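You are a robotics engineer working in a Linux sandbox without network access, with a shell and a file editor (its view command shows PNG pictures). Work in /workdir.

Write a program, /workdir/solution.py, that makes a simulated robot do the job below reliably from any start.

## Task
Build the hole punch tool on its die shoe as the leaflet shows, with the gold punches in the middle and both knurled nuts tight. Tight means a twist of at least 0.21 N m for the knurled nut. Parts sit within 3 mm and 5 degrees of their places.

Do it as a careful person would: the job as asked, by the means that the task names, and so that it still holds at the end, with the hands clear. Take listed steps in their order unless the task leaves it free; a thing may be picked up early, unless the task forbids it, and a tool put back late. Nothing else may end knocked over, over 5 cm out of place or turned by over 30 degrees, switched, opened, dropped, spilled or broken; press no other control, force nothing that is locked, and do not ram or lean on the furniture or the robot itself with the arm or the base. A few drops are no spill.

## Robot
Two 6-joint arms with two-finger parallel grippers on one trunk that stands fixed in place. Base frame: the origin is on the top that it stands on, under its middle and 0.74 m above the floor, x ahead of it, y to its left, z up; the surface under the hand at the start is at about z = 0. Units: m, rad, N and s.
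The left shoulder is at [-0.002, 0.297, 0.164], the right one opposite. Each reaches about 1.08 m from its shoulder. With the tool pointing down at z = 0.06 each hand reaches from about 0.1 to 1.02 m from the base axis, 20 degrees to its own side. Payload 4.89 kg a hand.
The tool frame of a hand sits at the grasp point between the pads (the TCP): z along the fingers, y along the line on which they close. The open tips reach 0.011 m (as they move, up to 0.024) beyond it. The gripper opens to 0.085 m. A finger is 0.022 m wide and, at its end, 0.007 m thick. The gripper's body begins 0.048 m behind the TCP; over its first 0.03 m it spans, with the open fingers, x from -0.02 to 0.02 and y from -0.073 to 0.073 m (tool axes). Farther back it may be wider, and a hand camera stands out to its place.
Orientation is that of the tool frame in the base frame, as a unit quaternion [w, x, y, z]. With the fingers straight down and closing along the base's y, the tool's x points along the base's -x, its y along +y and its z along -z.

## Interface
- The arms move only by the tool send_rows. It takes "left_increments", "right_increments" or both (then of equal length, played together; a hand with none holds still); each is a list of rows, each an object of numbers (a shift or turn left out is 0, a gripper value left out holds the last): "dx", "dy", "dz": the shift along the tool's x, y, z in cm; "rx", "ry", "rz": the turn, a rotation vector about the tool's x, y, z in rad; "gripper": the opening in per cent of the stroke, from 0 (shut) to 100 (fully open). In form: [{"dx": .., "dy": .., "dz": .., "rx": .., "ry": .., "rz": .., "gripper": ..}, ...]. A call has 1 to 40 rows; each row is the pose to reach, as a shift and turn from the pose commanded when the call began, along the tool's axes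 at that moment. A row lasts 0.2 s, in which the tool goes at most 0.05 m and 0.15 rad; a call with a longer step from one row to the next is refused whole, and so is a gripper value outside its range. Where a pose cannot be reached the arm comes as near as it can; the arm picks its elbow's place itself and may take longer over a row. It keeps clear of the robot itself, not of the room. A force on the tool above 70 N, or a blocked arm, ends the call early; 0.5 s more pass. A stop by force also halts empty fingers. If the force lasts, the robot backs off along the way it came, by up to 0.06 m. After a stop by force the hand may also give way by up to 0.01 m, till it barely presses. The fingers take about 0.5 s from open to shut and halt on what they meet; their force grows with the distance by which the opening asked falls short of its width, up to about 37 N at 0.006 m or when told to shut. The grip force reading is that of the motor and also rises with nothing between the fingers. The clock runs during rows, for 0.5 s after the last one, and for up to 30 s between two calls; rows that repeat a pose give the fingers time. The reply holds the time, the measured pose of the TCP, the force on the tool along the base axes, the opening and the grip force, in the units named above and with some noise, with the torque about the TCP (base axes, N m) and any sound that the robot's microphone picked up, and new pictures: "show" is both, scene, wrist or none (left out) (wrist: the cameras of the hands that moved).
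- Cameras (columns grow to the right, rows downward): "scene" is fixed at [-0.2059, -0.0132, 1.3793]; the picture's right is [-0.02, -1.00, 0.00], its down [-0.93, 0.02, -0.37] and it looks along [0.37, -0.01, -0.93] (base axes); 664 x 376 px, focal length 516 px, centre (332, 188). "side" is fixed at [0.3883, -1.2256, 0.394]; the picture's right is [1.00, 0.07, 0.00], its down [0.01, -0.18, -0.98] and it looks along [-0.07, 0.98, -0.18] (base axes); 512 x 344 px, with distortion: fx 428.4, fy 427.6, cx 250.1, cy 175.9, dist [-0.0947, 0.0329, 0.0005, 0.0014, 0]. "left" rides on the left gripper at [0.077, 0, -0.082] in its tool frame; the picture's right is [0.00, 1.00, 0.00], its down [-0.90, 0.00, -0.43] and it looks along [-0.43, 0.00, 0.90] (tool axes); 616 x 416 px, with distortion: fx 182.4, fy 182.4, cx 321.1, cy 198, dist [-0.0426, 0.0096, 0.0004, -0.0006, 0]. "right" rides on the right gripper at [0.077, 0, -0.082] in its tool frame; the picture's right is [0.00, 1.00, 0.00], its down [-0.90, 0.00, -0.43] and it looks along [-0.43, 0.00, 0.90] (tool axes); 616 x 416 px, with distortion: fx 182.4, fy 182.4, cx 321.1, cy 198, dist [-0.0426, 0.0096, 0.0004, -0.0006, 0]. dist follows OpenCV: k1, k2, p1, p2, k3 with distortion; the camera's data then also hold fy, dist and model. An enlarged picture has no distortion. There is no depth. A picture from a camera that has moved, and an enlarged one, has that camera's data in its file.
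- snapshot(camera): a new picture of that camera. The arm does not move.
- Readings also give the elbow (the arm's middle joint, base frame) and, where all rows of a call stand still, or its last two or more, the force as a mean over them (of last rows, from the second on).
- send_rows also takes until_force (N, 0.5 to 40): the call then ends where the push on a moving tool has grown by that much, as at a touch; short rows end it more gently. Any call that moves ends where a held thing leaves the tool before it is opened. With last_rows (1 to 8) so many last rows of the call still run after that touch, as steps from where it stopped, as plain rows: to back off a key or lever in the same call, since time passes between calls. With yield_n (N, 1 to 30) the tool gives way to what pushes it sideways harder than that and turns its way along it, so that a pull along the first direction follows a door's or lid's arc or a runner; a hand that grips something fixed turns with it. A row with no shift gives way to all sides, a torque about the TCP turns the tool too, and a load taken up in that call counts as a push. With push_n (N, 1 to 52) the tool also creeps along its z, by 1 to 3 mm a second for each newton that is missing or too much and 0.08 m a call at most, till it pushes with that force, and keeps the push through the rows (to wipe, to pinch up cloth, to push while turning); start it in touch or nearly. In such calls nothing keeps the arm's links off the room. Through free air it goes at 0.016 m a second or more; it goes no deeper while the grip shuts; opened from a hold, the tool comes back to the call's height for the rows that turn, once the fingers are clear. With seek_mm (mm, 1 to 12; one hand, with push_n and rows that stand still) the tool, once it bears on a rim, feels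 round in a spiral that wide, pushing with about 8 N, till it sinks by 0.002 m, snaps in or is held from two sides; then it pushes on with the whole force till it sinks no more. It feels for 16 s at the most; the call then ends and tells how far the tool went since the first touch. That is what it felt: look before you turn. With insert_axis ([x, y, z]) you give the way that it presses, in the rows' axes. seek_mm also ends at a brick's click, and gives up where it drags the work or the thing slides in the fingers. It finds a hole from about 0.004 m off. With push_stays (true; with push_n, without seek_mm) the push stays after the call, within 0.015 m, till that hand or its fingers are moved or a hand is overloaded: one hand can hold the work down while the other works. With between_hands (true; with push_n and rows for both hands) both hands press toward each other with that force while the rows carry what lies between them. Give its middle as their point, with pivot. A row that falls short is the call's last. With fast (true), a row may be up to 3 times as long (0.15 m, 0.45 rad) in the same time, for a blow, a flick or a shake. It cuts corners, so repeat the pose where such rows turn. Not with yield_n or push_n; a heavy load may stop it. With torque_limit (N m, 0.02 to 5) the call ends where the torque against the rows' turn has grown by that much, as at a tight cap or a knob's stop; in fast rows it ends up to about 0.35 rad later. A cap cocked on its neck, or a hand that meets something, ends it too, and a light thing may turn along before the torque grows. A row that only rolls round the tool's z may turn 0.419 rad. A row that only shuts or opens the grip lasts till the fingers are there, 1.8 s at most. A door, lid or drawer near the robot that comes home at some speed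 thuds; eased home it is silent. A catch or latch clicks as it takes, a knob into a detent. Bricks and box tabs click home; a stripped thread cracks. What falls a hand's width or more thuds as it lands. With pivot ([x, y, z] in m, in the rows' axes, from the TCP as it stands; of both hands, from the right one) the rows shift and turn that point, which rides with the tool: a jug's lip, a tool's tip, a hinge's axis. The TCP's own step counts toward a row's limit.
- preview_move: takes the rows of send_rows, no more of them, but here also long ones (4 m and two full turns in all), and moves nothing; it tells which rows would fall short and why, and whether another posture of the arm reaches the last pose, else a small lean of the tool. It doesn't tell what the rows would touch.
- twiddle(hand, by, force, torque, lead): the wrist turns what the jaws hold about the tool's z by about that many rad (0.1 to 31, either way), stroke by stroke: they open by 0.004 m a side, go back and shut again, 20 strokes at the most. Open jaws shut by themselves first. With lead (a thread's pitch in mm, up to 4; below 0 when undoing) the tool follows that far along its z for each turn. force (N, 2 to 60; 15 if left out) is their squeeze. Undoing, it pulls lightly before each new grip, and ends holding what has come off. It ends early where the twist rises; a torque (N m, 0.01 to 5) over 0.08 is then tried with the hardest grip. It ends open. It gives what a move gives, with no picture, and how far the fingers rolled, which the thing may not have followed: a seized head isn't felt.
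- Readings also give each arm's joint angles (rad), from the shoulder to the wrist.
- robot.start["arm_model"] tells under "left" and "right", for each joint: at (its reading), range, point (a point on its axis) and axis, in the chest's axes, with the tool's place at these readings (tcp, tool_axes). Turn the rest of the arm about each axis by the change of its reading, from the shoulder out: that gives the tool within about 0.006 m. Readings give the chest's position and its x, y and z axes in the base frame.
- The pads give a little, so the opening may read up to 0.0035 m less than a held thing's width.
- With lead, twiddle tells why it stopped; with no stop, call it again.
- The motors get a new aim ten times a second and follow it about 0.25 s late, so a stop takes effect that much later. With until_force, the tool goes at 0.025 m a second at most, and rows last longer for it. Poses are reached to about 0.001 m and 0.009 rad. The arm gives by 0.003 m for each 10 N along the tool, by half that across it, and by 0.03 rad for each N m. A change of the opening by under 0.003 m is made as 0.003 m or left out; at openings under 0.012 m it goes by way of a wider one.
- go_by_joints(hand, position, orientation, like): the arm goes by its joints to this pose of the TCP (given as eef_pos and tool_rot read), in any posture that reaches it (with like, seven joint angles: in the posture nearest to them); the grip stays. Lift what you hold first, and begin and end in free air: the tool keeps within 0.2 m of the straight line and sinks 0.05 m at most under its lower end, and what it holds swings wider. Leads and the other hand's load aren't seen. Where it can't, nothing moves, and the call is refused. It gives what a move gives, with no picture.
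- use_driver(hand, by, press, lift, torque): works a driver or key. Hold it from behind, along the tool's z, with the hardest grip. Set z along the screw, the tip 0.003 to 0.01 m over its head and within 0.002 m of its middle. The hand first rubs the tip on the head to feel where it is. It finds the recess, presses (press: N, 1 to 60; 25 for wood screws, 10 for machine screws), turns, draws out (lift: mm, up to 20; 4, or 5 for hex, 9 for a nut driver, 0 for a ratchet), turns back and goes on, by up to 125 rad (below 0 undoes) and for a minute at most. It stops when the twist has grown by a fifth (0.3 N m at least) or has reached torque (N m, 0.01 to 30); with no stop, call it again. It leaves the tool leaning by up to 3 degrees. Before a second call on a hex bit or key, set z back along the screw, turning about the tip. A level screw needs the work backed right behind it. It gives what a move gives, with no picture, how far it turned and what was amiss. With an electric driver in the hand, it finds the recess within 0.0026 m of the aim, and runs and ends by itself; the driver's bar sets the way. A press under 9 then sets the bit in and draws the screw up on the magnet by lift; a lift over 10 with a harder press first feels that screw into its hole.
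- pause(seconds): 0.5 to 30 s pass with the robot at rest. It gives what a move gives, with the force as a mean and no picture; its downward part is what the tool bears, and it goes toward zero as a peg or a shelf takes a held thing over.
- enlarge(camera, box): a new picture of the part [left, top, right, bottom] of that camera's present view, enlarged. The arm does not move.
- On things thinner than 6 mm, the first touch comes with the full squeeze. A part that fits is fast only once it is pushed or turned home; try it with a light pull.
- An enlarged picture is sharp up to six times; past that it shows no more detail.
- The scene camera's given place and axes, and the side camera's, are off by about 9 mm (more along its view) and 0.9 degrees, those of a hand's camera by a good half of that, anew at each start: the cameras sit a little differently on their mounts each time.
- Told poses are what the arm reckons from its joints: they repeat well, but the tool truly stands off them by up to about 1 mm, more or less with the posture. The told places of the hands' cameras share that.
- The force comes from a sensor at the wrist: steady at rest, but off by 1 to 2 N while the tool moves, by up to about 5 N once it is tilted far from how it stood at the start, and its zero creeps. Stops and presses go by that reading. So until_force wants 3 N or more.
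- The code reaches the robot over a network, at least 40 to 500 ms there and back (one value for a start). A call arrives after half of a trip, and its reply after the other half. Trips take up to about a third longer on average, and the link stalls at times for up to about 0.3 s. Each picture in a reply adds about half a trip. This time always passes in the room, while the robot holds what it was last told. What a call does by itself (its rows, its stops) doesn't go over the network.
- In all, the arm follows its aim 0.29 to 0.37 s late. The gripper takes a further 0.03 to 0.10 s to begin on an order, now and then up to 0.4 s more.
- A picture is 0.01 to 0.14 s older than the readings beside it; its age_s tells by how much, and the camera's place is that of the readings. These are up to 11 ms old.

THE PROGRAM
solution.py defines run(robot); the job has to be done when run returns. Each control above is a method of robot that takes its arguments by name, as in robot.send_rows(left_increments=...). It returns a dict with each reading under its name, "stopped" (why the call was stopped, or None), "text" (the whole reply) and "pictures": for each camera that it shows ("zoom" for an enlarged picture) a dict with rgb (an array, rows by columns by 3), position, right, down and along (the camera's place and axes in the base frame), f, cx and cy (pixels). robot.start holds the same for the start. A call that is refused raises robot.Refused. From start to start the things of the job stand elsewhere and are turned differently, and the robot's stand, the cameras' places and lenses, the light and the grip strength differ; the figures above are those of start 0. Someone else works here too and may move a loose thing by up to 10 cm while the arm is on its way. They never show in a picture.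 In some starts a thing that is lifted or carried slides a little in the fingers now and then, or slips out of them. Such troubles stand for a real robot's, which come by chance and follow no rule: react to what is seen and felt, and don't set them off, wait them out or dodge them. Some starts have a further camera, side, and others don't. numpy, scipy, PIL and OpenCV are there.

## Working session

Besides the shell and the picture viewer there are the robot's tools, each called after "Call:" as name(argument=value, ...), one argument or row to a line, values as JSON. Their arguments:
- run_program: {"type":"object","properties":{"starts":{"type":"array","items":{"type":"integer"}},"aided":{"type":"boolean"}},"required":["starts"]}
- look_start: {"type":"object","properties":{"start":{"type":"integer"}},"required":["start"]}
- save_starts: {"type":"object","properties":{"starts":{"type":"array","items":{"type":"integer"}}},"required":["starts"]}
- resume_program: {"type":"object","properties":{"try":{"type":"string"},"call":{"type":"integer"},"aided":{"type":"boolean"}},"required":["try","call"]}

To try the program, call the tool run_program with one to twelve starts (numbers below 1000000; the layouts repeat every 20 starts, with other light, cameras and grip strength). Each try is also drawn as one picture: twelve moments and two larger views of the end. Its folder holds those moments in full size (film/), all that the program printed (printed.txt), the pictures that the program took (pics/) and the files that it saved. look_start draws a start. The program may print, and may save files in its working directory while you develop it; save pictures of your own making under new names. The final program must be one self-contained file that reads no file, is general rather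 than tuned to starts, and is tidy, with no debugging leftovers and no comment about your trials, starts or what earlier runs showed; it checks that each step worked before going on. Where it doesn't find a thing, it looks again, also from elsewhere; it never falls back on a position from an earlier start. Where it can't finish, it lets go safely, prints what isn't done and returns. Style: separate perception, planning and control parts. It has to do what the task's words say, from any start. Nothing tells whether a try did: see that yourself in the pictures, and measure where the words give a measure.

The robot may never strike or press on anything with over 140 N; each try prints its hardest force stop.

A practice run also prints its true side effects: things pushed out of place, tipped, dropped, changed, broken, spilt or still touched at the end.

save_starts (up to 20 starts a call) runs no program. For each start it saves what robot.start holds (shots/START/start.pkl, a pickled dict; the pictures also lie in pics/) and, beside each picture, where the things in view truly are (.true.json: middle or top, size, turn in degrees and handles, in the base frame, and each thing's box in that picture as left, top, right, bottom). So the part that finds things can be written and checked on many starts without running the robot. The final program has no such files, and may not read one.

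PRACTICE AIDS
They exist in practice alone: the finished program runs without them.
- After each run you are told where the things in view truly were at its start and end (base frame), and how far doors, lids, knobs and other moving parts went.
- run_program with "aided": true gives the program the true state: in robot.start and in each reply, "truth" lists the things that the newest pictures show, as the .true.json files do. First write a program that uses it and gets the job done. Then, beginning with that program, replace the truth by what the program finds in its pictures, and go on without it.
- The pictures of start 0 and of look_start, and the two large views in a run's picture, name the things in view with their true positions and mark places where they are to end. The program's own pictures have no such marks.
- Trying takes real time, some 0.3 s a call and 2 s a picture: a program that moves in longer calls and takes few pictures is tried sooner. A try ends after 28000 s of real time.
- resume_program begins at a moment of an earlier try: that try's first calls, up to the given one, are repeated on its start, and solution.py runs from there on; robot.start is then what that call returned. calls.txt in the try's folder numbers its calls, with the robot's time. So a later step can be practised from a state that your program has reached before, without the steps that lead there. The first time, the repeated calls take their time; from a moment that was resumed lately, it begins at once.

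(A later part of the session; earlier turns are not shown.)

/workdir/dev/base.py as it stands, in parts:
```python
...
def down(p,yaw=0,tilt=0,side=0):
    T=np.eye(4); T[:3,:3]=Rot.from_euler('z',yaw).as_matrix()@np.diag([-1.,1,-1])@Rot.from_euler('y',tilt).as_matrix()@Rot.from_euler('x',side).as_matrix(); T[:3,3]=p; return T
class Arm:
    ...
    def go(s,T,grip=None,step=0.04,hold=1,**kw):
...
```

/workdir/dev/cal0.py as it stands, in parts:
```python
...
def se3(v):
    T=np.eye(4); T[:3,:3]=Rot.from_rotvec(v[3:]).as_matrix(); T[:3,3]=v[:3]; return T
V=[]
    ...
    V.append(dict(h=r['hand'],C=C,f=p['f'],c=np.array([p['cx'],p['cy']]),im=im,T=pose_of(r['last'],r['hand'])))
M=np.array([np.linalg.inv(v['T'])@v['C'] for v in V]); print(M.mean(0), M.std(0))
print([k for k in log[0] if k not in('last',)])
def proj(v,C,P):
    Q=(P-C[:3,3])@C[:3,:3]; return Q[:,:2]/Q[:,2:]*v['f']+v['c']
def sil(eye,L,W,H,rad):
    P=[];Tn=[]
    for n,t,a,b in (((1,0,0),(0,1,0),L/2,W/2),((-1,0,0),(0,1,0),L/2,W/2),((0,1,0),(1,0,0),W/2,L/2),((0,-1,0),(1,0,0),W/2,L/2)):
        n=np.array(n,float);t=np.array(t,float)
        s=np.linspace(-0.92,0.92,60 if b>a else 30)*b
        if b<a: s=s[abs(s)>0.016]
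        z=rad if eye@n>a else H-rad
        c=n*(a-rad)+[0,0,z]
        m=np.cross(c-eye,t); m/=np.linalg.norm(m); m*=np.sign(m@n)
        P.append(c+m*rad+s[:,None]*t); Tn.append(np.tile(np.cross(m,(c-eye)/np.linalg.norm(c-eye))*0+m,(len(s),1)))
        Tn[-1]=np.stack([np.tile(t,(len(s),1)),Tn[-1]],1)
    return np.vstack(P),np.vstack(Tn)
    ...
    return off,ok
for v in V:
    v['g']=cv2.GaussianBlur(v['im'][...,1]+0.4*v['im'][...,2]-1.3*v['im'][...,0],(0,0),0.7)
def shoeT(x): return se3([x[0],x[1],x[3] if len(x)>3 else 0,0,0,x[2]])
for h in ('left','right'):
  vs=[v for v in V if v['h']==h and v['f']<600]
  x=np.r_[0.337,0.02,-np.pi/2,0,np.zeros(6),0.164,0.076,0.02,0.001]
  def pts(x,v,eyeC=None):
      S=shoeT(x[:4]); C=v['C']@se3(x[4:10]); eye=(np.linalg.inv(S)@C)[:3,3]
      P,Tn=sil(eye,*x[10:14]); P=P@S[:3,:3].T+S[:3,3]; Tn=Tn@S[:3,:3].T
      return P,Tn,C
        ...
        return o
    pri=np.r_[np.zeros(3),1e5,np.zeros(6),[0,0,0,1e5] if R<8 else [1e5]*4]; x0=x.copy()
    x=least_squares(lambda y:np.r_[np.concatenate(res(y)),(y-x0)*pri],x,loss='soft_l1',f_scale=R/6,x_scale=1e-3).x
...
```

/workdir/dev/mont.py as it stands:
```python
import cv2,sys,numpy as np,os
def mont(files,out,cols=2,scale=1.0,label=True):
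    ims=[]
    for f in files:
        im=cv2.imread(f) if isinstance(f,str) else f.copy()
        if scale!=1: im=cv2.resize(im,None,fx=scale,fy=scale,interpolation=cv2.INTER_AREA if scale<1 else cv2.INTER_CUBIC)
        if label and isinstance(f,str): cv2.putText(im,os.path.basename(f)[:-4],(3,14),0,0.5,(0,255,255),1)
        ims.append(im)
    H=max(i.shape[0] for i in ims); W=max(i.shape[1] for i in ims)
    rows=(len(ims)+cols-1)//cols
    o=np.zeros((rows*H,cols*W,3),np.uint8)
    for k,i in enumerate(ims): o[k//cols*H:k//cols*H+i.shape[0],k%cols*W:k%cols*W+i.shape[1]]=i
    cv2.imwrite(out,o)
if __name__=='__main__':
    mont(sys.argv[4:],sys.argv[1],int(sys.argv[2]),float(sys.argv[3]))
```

```bash
cd /workdir; sed -i 's/if b<a: s=s\[abs(s)>0.016\]/if b<a: s=s[abs(np.linspace(-1,1,30))>0.45]/; s/^print(\[k for k in log.*/for v,m in zip(V,M): print(v["h"],m[:3,3]*1000,(v["C"][:3,3]-(v["T"]@[0.0768,0,-0.0815,1])[:3])*1000)/' dev/cal0.py; time python3 dev/cal0.py
```

```text
[[-0.0011 -0.9024 -0.4309  0.0762]
 [ 1.     -0.0013  0.0002  0.0001]
 [-0.0007 -0.4309  0.9024 -0.0813]
 [ 0.      0.      0.      1.    ]] [[0.0009 0.0004 0.0009 0.001 ]
 [0.     0.0007 0.0013 0.0012]
 [0.0012 0.0009 0.0004 0.0004]
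 [0.     0.     0.     0.    ]]
left [ 74.7085   0.2811 -82.1127] [ 2.1524  0.2724 -0.3492]
left [ 74.8985   0.3868 -81.3005] [ 1.8991  0.3978 -0.2003]
left [ 74.6143   0.4782 -80.3669] [ 2.4638  0.4651 -0.0581]
left [ 74.6143   0.4782 -80.3669] [ 2.4638  0.4651 -0.0581]
left [ 74.6143   0.4782 -80.3669] [ 2.4638  0.4651 -0.0581]
left [ 75.0511  -1.1726 -81.1024] [ 2.0588  0.4389 -0.401 ]
left [ 76.3948  -2.0467 -81.4948] [2.0478 0.3994 0.0006]
left [ 76.1045  -2.3313 -81.3602] [ 2.3339  0.5639 -0.4159]
left [ 76.2019  -2.1858 -80.6908] [ 2.3262  0.5474 -0.2815]
left [ 75.9365   2.0553 -81.2526] [ 2.0751  0.8184 -0.2348]
left [ 77.5564   2.0855 -81.1329] [ 2.085   0.7549 -0.3733]
left [ 77.5303   2.4803 -81.1831] [2.4771 0.805  0.0374]
left [ 77.2653   2.2404 -81.6614] [ 2.1879  0.5697 -0.3882]
left [ 74.8482   0.7101 -82.0902] [ 2.0155  0.7142 -0.3   ]
right [ 76.4611  -0.5931 -81.5718] [ 0.3366 -0.5931 -0.0815]
right [ 76.3371   0.0528 -81.5528] [0.4627 0.0538 0.0538]
right [ 76.7408  -0.1987 -81.2603] [ 0.1835 -0.0956 -0.2401]
right [ 76.7558   0.0674 -81.4268] [-0.0672  0.0447 -0.0731]
right [ 76.8445  -0.1925 -81.4603] [ 0.1927 -0.0569 -0.0161]
right [ 76.9721  -0.2903 -81.2284] [ 0.3567 -0.2106 -0.1269]
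right [ 76.9726   0.2663 -81.28  ] [ 0.0698  0.3088 -0.2212]
right [ 76.6558  -0.1271 -81.3257] [-0.1274 -0.1453 -0.1731]
right [ 76.5142   0.1209 -81.3411] [ 0.1235 -0.1889 -0.2658]
right [ 76.8225  -0.0582 -81.2873] [-0.1181  0.0683 -0.1748]
right [ 76.6185   0.2469 -81.4589] [ 0.1443  0.2477 -0.1158]
left 25 [  332.8569    20.4235 -1579.5079     0.0404    -4.2916    -4.1893     6.2995    -2.6182     1.6899    10.8125   163.9939    76.0489    20.0152     0.998 ]
left 20 [  332.863     20.4356 -1573.2064     0.0987    -4.1417    -4.0841     6.4961    -2.3954     1.1763     5.0989   163.991     76.0826    20.0313     0.996 ]
left 10 [  332.8718    20.4349 -1572.57       0.4428    -3.8887    -3.3687     6.212     -0.3826     0.0805     4.001    163.9889    76.2342    20.0377     0.9973]
left 5 [  332.6986    20.4294 -1573.9355     0.443     -3.8926    -1.6134    -1.8777     5.4582    -0.7104     4.5192   169.6449    79.4354    19.5473     0.9973]
left 3 [  332.6907    20.4354 -1574.2412     0.4433    -3.9543    -1.7257    -1.7495     5.0934    -0.5057     4.8343   169.6609    79.5076    19.4153     0.9976]
left 3 [  332.6923    20.4356 -1574.6969     0.4435    -3.9629    -1.7163    -1.7431     5.1485    -0.4976     5.2473   169.6558    79.5035    19.4142     0.9978]
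[(0.13, 152), (0.35, 140), (0.3, 148), (0.26, 149), (0.33, 152), (0.15, 152), (0.26, 152), (0.43, 148), (0.27, 152), (0.28, 152), (0.59, 151), (0.1, 152)]
   dx dy dyaw dz [ 0.07 -0.   -0.02  0.19] 0.15
   dx dy dyaw dz [-0.44 -0.08  0.48  0.52] 0.09
   dx dy dyaw dz [-0.37 -0.05 -1.58  0.46] 0.14
   dx dy dyaw dz [ 0.93 -0.16  3.67 -1.81] 0.73
   dx dy dyaw dz [-0.11 -0.2  -0.79  0.38] 0.16
   dx dy dyaw dz [-0.01  0.15 -0.33  0.08] 0.15
   dx dy dyaw dz [ 0.27 -0.08  0.34 -0.59] 0.39
   dx dy dyaw dz [ 1.6   0.3   4.17 -2.85] 0.83
   dx dy dyaw dz [-0.1  -1.32 -0.78 -0.29] 0.27
   dx dy dyaw dz [0.09 0.06 0.82 0.37] 0.14
   dx dy dyaw dz [-2.16  0.42 -0.74 -5.38] 0.31
   dx dy dyaw dz [ 0.07 -0.01 -0.49  0.13] 0.06
right 25 [  331.4788    19.9717 -1579.9818     0.0915    -1.8861    -2.4749     4.0605   -19.3553     9.699      8.2144   163.9959    76.0429    20.0279     0.9918]
right 20 [  331.4798    19.9115 -1580.4357     0.2462    -1.8178    -2.153      4.1588   -18.4282     9.3483     8.2229   163.9943    76.0732    20.0518     0.9853]
right 10 [  331.4899    19.8882 -1577.8169     0.8763    -1.6534    -1.1872     3.5982   -15.7178     8.5555     5.3292   163.9919    76.2299    20.0616     0.9835]
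right 5 [  331.225     19.8287 -1575.4298     0.8785    -1.2491     0.2332   -10.5634   -11.186      6.4458     2.206    173.7096    81.3573    19.1129     0.9847]
right 3 [  331.2682    19.8477 -1576.1645     0.8794    -1.2403     0.3565    -7.1876   -10.7297     6.4166     2.6426   171.5351    80.4556    19.1096     0.9851]
right 3 [  331.264     19.8556 -1576.1396     0.8804    -1.3122     0.3974    -7.3647   -10.6104     6.6736     2.7131   171.6671    80.5206    19.0927     0.9855]
[(0.23, 152), (0.32, 138), (0.35, 144), (0.24, 152), (0.15, 152), (0.33, 151), (0.55, 145), (0.2, 152), (0.24, 152), (0.67, 151), (0.13, 152)]
   dx dy dyaw dz [ 0.04 -0.12  0.5   0.32] 0.11
   dx dy dyaw dz [-0.42  0.13 -0.43  0.78] 0.15
   dx dy dyaw dz [ 1.03  0.09  0.92 -2.07] 0.68
   dx dy dyaw dz [ 0.02 -0.18 -0.24  0.39] 0.15
   dx dy dyaw dz [-0.14  0.04 -0.22  0.32] 0.15
   dx dy dyaw dz [ 0.64 -0.11  1.06 -1.36] 0.56
   dx dy dyaw dz [ 1.44  0.54  1.   -2.89] 0.52
   dx dy dyaw dz [-0.06 -1.24 -0.59 -0.36] 0.27
   dx dy dyaw dz [ 0.05 -0.23 -0.26  0.26] 0.16
   dx dy dyaw dz [-2.45  0.8  -0.76 -5.67] 0.4
   dx dy dyaw dz [-0.01 -0.    0.39 -0.26] 0.12
real	0m6.249s
user	0m11.630s
sys	0m0.096s
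```

```bash
cd /workdir; python3 - <<'EOF'
s=open('dev/cal0.py').read()
s=s.replace("        z=rad if eye@n>a else H-rad\n","        z=H-rad\n        if eye0@n>a-0.004: continue\n")
s=s.replace("def sil(eye,L,W,H,rad):","def sil(eye,eye0,L,W,H,rad):").replace("if eye0@n>a-0.004","if eye0@n>(0.08 if n[0] else 0.035)")
s=s.replace("P,Tn=sil(eye,*x[10:14])","P,Tn=sil(eye,v['eye0'],*x[10:14])")
s=s.replace("def shoeT(x)","for v in V:\n    v['C'][:3,3]-=np.mean([u['C'][:3,3]-(u['T']@[0.0768,0,-0.0814,1])[:3] for u in V0 if u['h']==v['h']],0)\n    v['eye0']=(np.linalg.inv(se3([0.331,0.02,0,0,0,-np.pi/2]))@v['C'])[:3,3]\ndef shoeT(x)")
s=s.replace("M=np.array(","import copy; V0=copy.deepcopy(V)\nM=np.array(")
s=s.replace("0.164,0.076,0.02,0.001]","0.17,0.08,0.02,0.0015]").replace("[0,0,0,1e5] if R<8","[0,0,0,1e5] if R<8")
s=s.replace("for v,m in zip(V,M): print","if 0: print")
open('dev/cal0.py','w').write(s)
EOF
python3 dev/cal0.py
```

```text
[[-0.0011 -0.9024 -0.4309  0.0762]
 [ 1.     -0.0013  0.0002  0.0001]
 [-0.0007 -0.4309  0.9024 -0.0813]
 [ 0.      0.      0.      1.    ]] [[0.0009 0.0004 0.0009 0.001 ]
 [0.     0.0007 0.0013 0.0012]
 [0.0012 0.0009 0.0004 0.0004]
 [0.     0.     0.     0.    ]]
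left 25 [  330.464     19.8389 -1589.8126    -0.0038    -4.3387    -1.8598    -2.2859     4.7928     0.5104    19.0973   170.0014    79.9956    19.9962     1.5034]
left 20 [  330.4639    19.8785 -1578.1376    -0.0069    -3.987     -1.7852    -1.9883     5.0183    -0.6399     8.0219   170.0051    79.9857    19.9931     1.5066]
left 10 [  330.4592    19.8864 -1576.1263    -0.0093    -3.8777    -1.7631    -1.9442     5.1227    -1.0505     6.1992   170.009     79.9739    19.9907     1.5093]
left 5 [  330.5005    19.8949 -1575.8883    -0.0093    -3.9065    -1.8999     0.1825     4.712     -0.7714     6.0846   168.7099    79.2071    20.0282     1.5101]
left 3 [  330.4958    19.9031 -1576.312     -0.0093    -3.9499    -1.9863    -0.2404     4.3759    -0.6368     6.6001   169.0265    79.3655    19.9681     1.5107]
left 3 [  330.4996    19.9006 -1576.3064    -0.0093    -3.9192    -1.9546    -0.0926     4.4905    -0.7477     6.5204   168.9111    79.3072    19.9927     1.5113]
[(0.09, 152), (0.12, 81), (0.55, 88), (0.13, 90), (0.17, 136), (0.1, 152), (0.11, 92), (0.19, 89), (0.27, 136), (0.22, 152), (0.29, 91), (0.09, 152)]
   dx dy dyaw dz [ 0.   -0.06  0.45 -0.19] 0.1
   dx dy dyaw dz [-0.08 -0.15 -0.32  0.07] 0.05
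   dx dy dyaw dz [-0.07 -0.06 -2.89  0.41] 0.13
   dx dy dyaw dz [-0.11 -0.14  0.08  0.11] 0.04
   dx dy dyaw dz [-0.09 -0.34  0.23  0.31] 0.08
   dx dy dyaw dz [ 0.04  0.1   0.14 -0.22] 0.09
   dx dy dyaw dz [-0.03 -0.07 -0.65  0.16] 0.07
   dx dy dyaw dz [-0.05  0.17 -1.44 -0.01] 0.06
   dx dy dyaw dz [-0.13  0.37 -0.36 -0.02] 0.09
   dx dy dyaw dz [0.07 0.1  0.47 0.12] 0.13
   dx dy dyaw dz [ 0.05 -0.02 -0.03 -0.32] 0.1
   dx dy dyaw dz [ 0.06 -0.07 -0.08  0.12] 0.04
right 25 [  331.1546    19.9936 -1583.0626    -0.0002    -1.3824     0.1328    -4.4305   -11.4277     6.7328     9.0907   170.0005    79.9986    19.9998     1.5004]
right 20 [  331.1491    19.95   -1581.1966    -0.001     -1.397      0.2551    -4.3393   -10.9868     6.7848     7.3281   170.0014    79.9964    19.999      1.5011]
right 10 [  331.1468    19.9439 -1578.491     -0.0016    -1.3782     0.2596    -4.3256   -10.9486     6.77       4.7443   170.0024    79.994     19.9984     1.5017]
right 5 [  331.1497    19.9552 -1577.8575    -0.0016    -1.4096     0.192     -4.1805   -11.1596     6.9107     4.1901   169.9719    79.9301    19.9692     1.5018]
right 3 [  331.1468    19.9556 -1577.8181    -0.0016    -1.4078     0.2053    -4.2658   -11.1163     6.8995     4.1723   170.0354    79.9542    19.9732     1.5019]
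right 3 [  331.147     19.957  -1577.8916    -0.0016    -1.4066     0.2044    -4.2571   -11.1183     6.8953     4.2298   170.0309    79.951     19.9738     1.502 ]
[(0.12, 152), (0.38, 78), (0.11, 87), (0.1, 136), (0.14, 152), (0.11, 91), (0.14, 87), (0.13, 136), (0.1, 152), (0.27, 91), (0.09, 152)]
   dx dy dyaw dz [-0.03 -0.22  0.46 -0.25] 0.09
   dx dy dyaw dz [ 0.22  0.05 -2.12  0.08] 0.11
   dx dy dyaw dz [-0.15  0.03 -0.74  0.28] 0.07
   dx dy dyaw dz [ 0.06 -0.17  0.42  0.16] 0.08
   dx dy dyaw dz [-0.08 -0.03  0.17 -0.01] 0.07
   dx dy dyaw dz [-0.06 -0.02 -0.63  0.25] 0.11
   dx dy dyaw dz [-0.12  0.28 -1.07  0.12] 0.07
   dx dy dyaw dz [-0.06 -0.17 -0.07 -0.31] 0.09
   dx dy dyaw dz [ 0.02 -0.22  0.15 -0.07] 0.08
   dx dy dyaw dz [ 0.02  0.17 -0.26 -0.19] 0.12
   dx dy dyaw dz [-0.03 -0.07  0.66 -0.04] 0.08
```

```bash
cd /workdir; cat > dev/cal1.py <<'EOF'
exec(open('dev/cal0.py').read().split("for h in ('left','right'):")[0])
x=pickle.load(open('dev/x_right.pkl','rb')); xl=pickle.load(open('dev/x_left.pkl','rb'))
def circ(c,r): 
    a=np.linspace(0,2*np.pi,24,endpoint=False); return np.c_[c[0]+r*np.cos(a),c[1]+r*np.sin(a),c[2]+0*a]
def crop(v,center,circles,size=60,k=5):
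    y=xl if v['h']=='left' else x
    S=shoeT(y[:4]); C=np.linalg.inv(S)@v['C']@se3(y[4:10])
    u=proj(v,C,np.array([center]))[0]; 
    A=np.array([[k,0,-k*(u[0]-size/2)],[0,k,-k*(u[1]-size/2)]])
    im=cv2.warpAffine(v['im'][:,:,::-1].astype(np.uint8),A,(size*k,size*k),flags=cv2.INTER_CUBIC)
    for c,r in circles:
        for p in proj(v,C,circ(c,r)): cv2.circle(im,tuple((A@[*p,1]).round().astype(int)),1,(0,0,255),-1)
    return im
top,sh=float(sys.argv[1]),float(sys.argv[2])
ims=[]
for i in (0,1,2,5,6,8):
    v=V[i]
    for s in (-1,1):
        ims.append(crop(v,[s*0.062,0,(top+sh)/2],[([s*0.062,0,top],0.003),([s*0.062,0,sh],0.007),([s*0.062,0,0.02],0.007)],100,3))
for i,s in ((3,1),(4,-1),(0,1),(1,1)):
    ims.append(crop(V[i],[s*0.036,-s*0.016,0.025],[([s*0.036,-s*0.016,0.02],0.003),([s*0.036,-s*0.016,0.03],0.0015)],75,4))
mont(ims,'pics/a.png',4)
EOF
python3 dev/cal1.py 0.102 0.08 >/dev/null
```

```text
(no output)
```

View /workdir/pics/a.png

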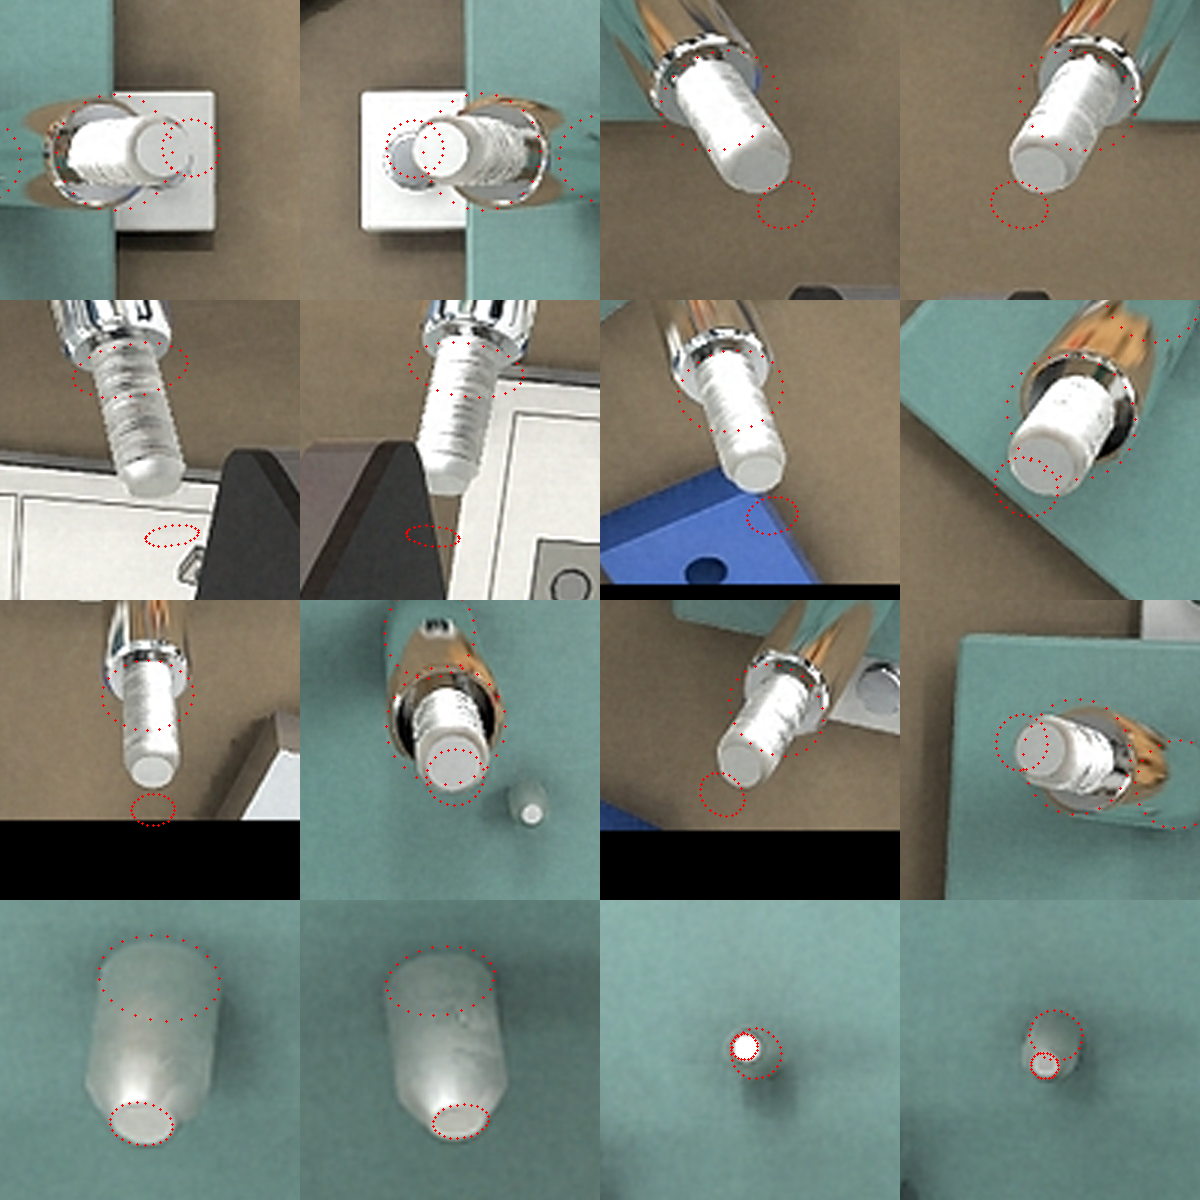

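```bash
cd /workdir; sed -i 's/(\[s\*0.062,0,top\],0.003),(\[s\*0.062,0,sh\],0.007)/([s*0.062,0,top],0.0025),([s*0.062,0,sh],0.006),([s*0.062,0,sh-0.002],0.007)/' dev/cal1.py; python3 dev/cal1.py 0.096 0.076 >/dev/null
```

```text
(no output)
```

View /workdir/pics/a.png

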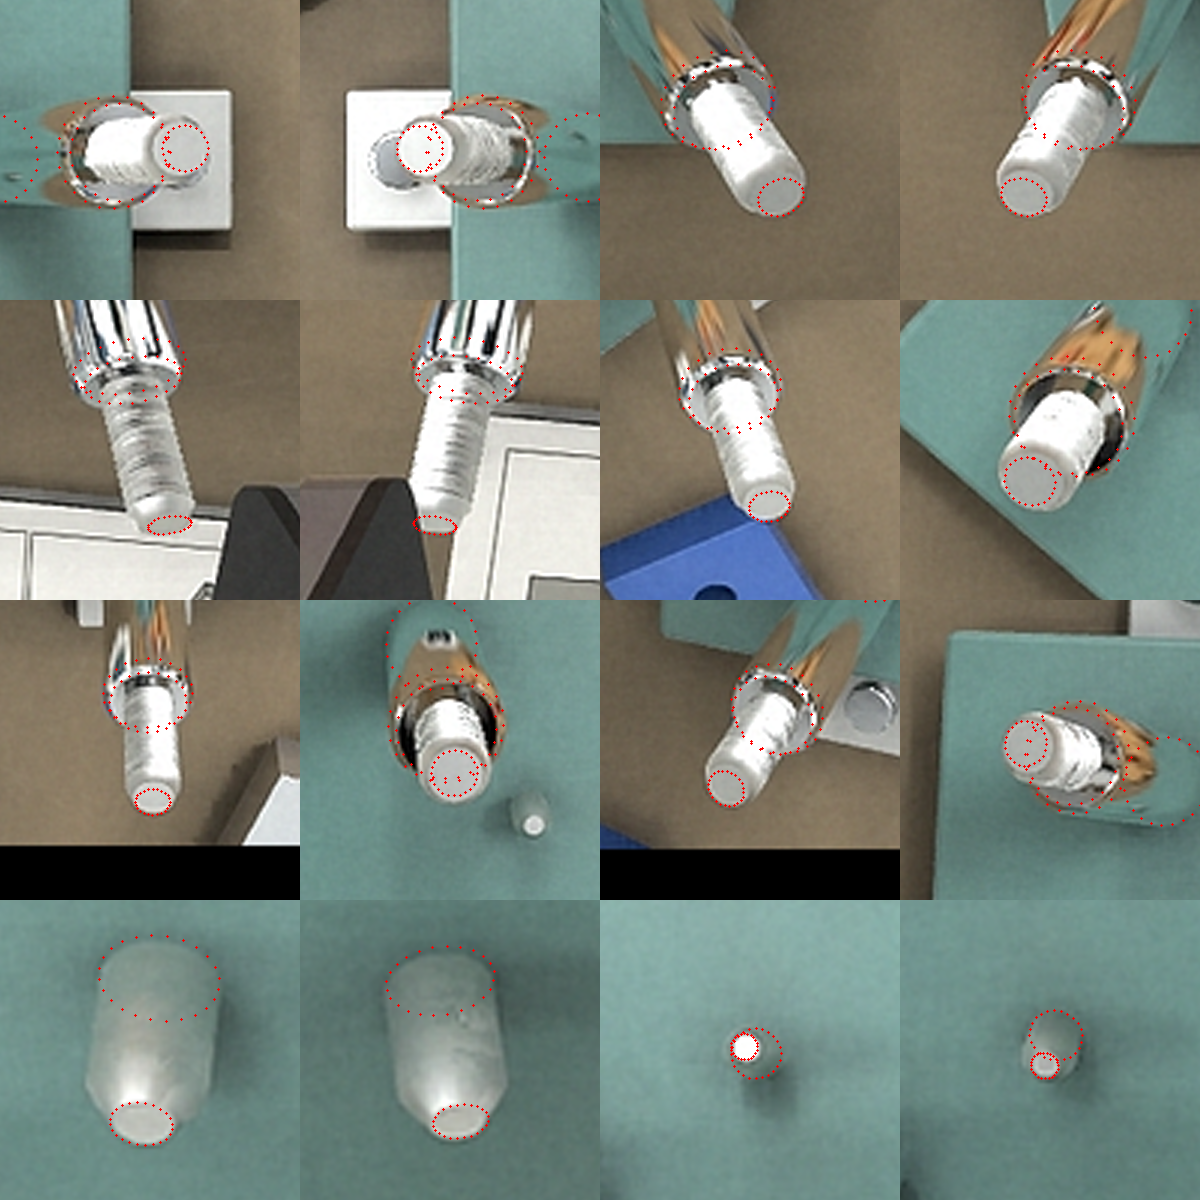

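```bash
cd /workdir; cat dev/base.py > solution.py; cat >> solution.py <<'EOF'
CAM=np.array([0.077,0,-0.082])
def view(target,dist,yaw,lean,side=0):
    T=down([0,0,0],yaw,0.445-lean,side); al=T[:3,:3]@[-0.4305,0,0.9026]
    T[:3,3]=np.array(target)-dist*al-T[:3,:3]@CAM
    return T
def show(tag,r,h='left'):
    print(tag,r['clock'],r[h+'_eef_pos'],r[h+'_tool_rot'],r[h+'_contact_force'],r[h+'_width'],r[h+'_grip_force'],r['stopped'])
def run(robot):
    L=Arm(robot,'left'); R=Arm(robot,'right')
    rng=np.random.default_rng(0)
    L.go(down([0.3,0.3,0.3],0))
    R.go(down([0.33,-0.25,0.3],0))
    R.go(down([0.25,-0.2,0.16],0))
    for yaw,g in ((0,100),(np.pi/2,100),(np.pi/2,45),(np.pi/2,17)):
        R.go(down([0.25,-0.2,0.16],yaw),grip=g,hold=4)
        robot.enlarge(camera='side',box=[130,30,310,200])
    R.go(down([0.3,-0.35,0.25],0))
    for i in range(6):
        p=np.array([0.3,0.3,0.25])+rng.uniform(-0.01,0.01,3); T=down(p,rng.uniform(-0.3,0.3)); q=Rot.from_matrix(T[:3,:3]).as_quat()[[3,0,1,2]]
        r=robot.go_by_joints(hand='left',position=p.tolist(),orientation=q.tolist(),like=L.last['left_joint angles']); L.last=r
        print(p.round(4),q.round(4)); show('gbj',r)
        r=robot.send_rows(left_increments=[{'dz':1.0}]*2); show('  then',r); L.last=r
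    print(r['text'])
    for i in range(12):
        r=robot.send_rows(left_increments=[{'rz':0.002}]); show('rz',r)
    for i in range(12):
        r=robot.send_rows(left_increments=[{'rx':0.002}]); show('rx',r)
    L.last=r
    for g in (100,75,59,42,28,16,0):
        L.go(down([0.2,0.3,0.035],-np.pi/2),grip=g,hold=4)
        r=robot.send_rows(left_increments=[{'dz':0.2*i} for i in range(1,16)],until_force=4); show('touch %d'%g,r)
        if g==100: print(r['text'])
        r=robot.pause(seconds=0.5); show('   pause',r)
        r=robot.send_rows(left_increments=[{'dz':0}]*3); show('   still',r)
        r=robot.send_rows(left_increments=[{'dz':0.1}]*3); show('   +1',r)
        L.last=r
    L.go(down([0.2,0.3,0.2],-np.pi/2))
EOF
```

```text
(no output)
```

Call:
run_program(
  starts=[0],
)

```text
start 0: the program ran to its end; ended at 110 s after 84 calls; force stops 0; side effects: none; picture: runs/005_start0/film.png
truly, at the start (base frame, m): black die plate middle [0.174, 0.135, 0.006], turned -75.0 degrees; silver guide plate middle [0.304, 0.244, 0.006], turned -110.0 degrees; blue head plate middle [0.405, 0.237, 0.005], turned -104.0 degrees; thin black punch middle [0.402, -0.221, 0.024], turned -60.0 degrees; thick gold punch middle [0.439, -0.283, 0.024], turned -60.0 degrees; thick gold punch middle [0.384, -0.19, 0.024], turned -60.0 degrees; thin black punch middle [0.42, -0.252, 0.024], turned -60.0 degrees; red die spring middle [0.244, -0.057, 0.023], turned -61.0 degrees; red die spring middle [0.279, -0.12, 0.023], turned -61.0 degrees; knurled nut middle [0.197, -0.083, 0.017], turned -61.0 degrees; knurled nut middle [0.231, -0.146, 0.017], turned -61.0 degrees; leaflet middle [0.604, 0.099, 0.133], turned -102.0 degrees; punch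 block middle [0.411, -0.236, 0.015], turned -60.0 degrees
truly, at the end (base frame, m): black die plate middle [0.174, 0.135, 0.006], turned -75.0 degrees; silver guide plate middle [0.304, 0.244, 0.006], turned -110.0 degrees; blue head plate middle [0.405, 0.237, 0.005], turned -104.0 degrees; thin black punch middle [0.402, -0.221, 0.024], turned -60.0 degrees; thick gold punch middle [0.439, -0.283, 0.024], turned -60.0 degrees; thick gold punch middle [0.384, -0.19, 0.024], turned -60.0 degrees; thin black punch middle [0.42, -0.252, 0.024], turned -60.0 degrees; red die spring middle [0.244, -0.057, 0.023], turned -61.0 degrees; red die spring middle [0.279, -0.12, 0.023], turned -61.0 degrees; knurled nut middle [0.197, -0.083, 0.017], turned -61.0 degrees; knurled nut middle [0.231, -0.146, 0.017], turned -61.0 degrees; punch block middle [0.411, -0.236, 0.015], turned -60.0 degrees; parts board middle [0.239, -0.101, 0.011], turned -61.0 degrees; leaflet middle [0.604, 0.099, 0.133], turned -102.0 degrees
one
   still 82.0 [0.2262, 0.2967, 0.0666] [0.002, 0.516, 0.857, -0.005] [0.4, 0.1, 0.2] 0.0505 0.1 None
   +1 83.4 [0.2262, 0.2967, 0.0666] [0.002, 0.516, 0.857, -0.005] [0.5, 0.0, 0.3] 0.0505 0.0 None
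left t 85.0 err mm [ -3.3  26.2 -31.6] mrad [   4.3  -10.  -486.9] None [-0.084, -0.805, 0.0, 2.768, 1.96, 1.56, -1.168] [0.3, 0.0, 0.2]
touch 42 86.2 [0.2262, 0.2967, 0.0666] [0.002, 0.516, 0.857, -0.005] [0.4, 0.0, 0.0] 0.0363 0.1 None
   pause 87.4 [0.2262, 0.2967, 0.0666] [0.002, 0.516, 0.857, -0.005] [0.6, -0.1, 0.0] 0.0363 0.0 None
   still 88.8 [0.2262, 0.2967, 0.0666] [0.002, 0.516, 0.857, -0.005] [0.5, 0.0, 0.2] 0.0363 0.1 None
   +1 90.2 [0.2262, 0.2967, 0.0666] [0.002, 0.516, 0.857, -0.005] [0.4, 0.0, 0.1] 0.0363 0.1 None
left t 91.2 err mm [ -3.3  26.2 -31.6] mrad [   4.3  -10.  -486.9] None [-0.084, -0.805, 0.0, 2.768, 1.96, 1.56, -1.168] [0.5, 0.0, 0.0]
touch 28 92.4 [0.2262, 0.2967, 0.0666] [0.002, 0.516, 0.857, -0.005] [0.4, -0.1, 0.0] 0.0244 0.0 None
   pause 93.6 [0.2262, 0.2967, 0.0666] [0.002, 0.516, 0.857, -0.005] [0.4, -0.1, 0.5] 0.0244 0.1 None
   still 95.0 [0.2262, 0.2967, 0.0666] [0.002, 0.516, 0.857, -0.005] [0.5, 0.0, 0.2] 0.0244 0.0 None
   +1 96.4 [0.2262, 0.2967, 0.0666] [0.002, 0.516, 0.857, -0.005] [0.3, -0.1, 0.2] 0.0244 0.0 None
left t 97.4 err mm [ -3.3  26.2 -31.6] mrad [   4.3  -10.  -486.9] None [-0.084, -0.805, 0.0, 2.768, 1.96, 1.56, -1.168] [0.3, -0.1, 0.1]
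touch 16 98.6 [0.2262, 0.2967, 0.0666] [0.002, 0.516, 0.857, -0.005] [0.3, 0.0, 0.2] 0.0132 0.0 None
   pause 99.8 [0.2262, 0.2967, 0.0666] [0.002, 0.516, 0.857, -0.005] [0.5, -0.3, 0.2] 0.0132 0.0 None
   still 101.2 [0.2262, 0.2967, 0.0666] [0.002, 0.516, 0.857, -0.005] [0.4, 0.0, 0.1] 0.0132 0.0 None
   +1 102.5 [0.2262, 0.2967, 0.0666] [0.002, 0.516, 0.857, -0.005] [0.4, 0.1, 0.0] 0.0132 0.1 None
left t 104.2 err mm [ -3.3  26.2 -31.6] mrad [   4.3  -10.  -486.9] None [-0.084, -0.805, 0.0, 2.768, 1.96, 1.56, -1.168] [0.4, 0.1, 0.1]
touch 0 105.3 [0.2262, 0.2967, 0.0666] [0.002, 0.516, 0.857, -0.005] [0.4, 0.1, 0.2] 0.0 27.5 None
   pause 106.5 [0.2262, 0.2967, 0.0666] [0.002, 0.516, 0.857, -0.005] [0.3, -0.1, 0.1] 0.0 27.1 None
   still 107.9 [0.2262, 0.2967, 0.0666] [0.002, 0.516, 0.857, -0.005] [0.5, 0.1, 0.1] 0.0 27.6 None
   +1 109.3 [0.2262, 0.2967, 0.0666] [0.002, 0.516, 0.857, -0.005] [0.4, 0.0, 0.2] 0.0 27.3 None
left t 110.3 err mm [ -3.3  22.5 111.9] mrad [   1.4  -10.  -398.7] None [-0.086, -0.873, 0.0, 2.719, 1.847, 1.56, -1.257] [0.1, 0.2, -0.8]
```

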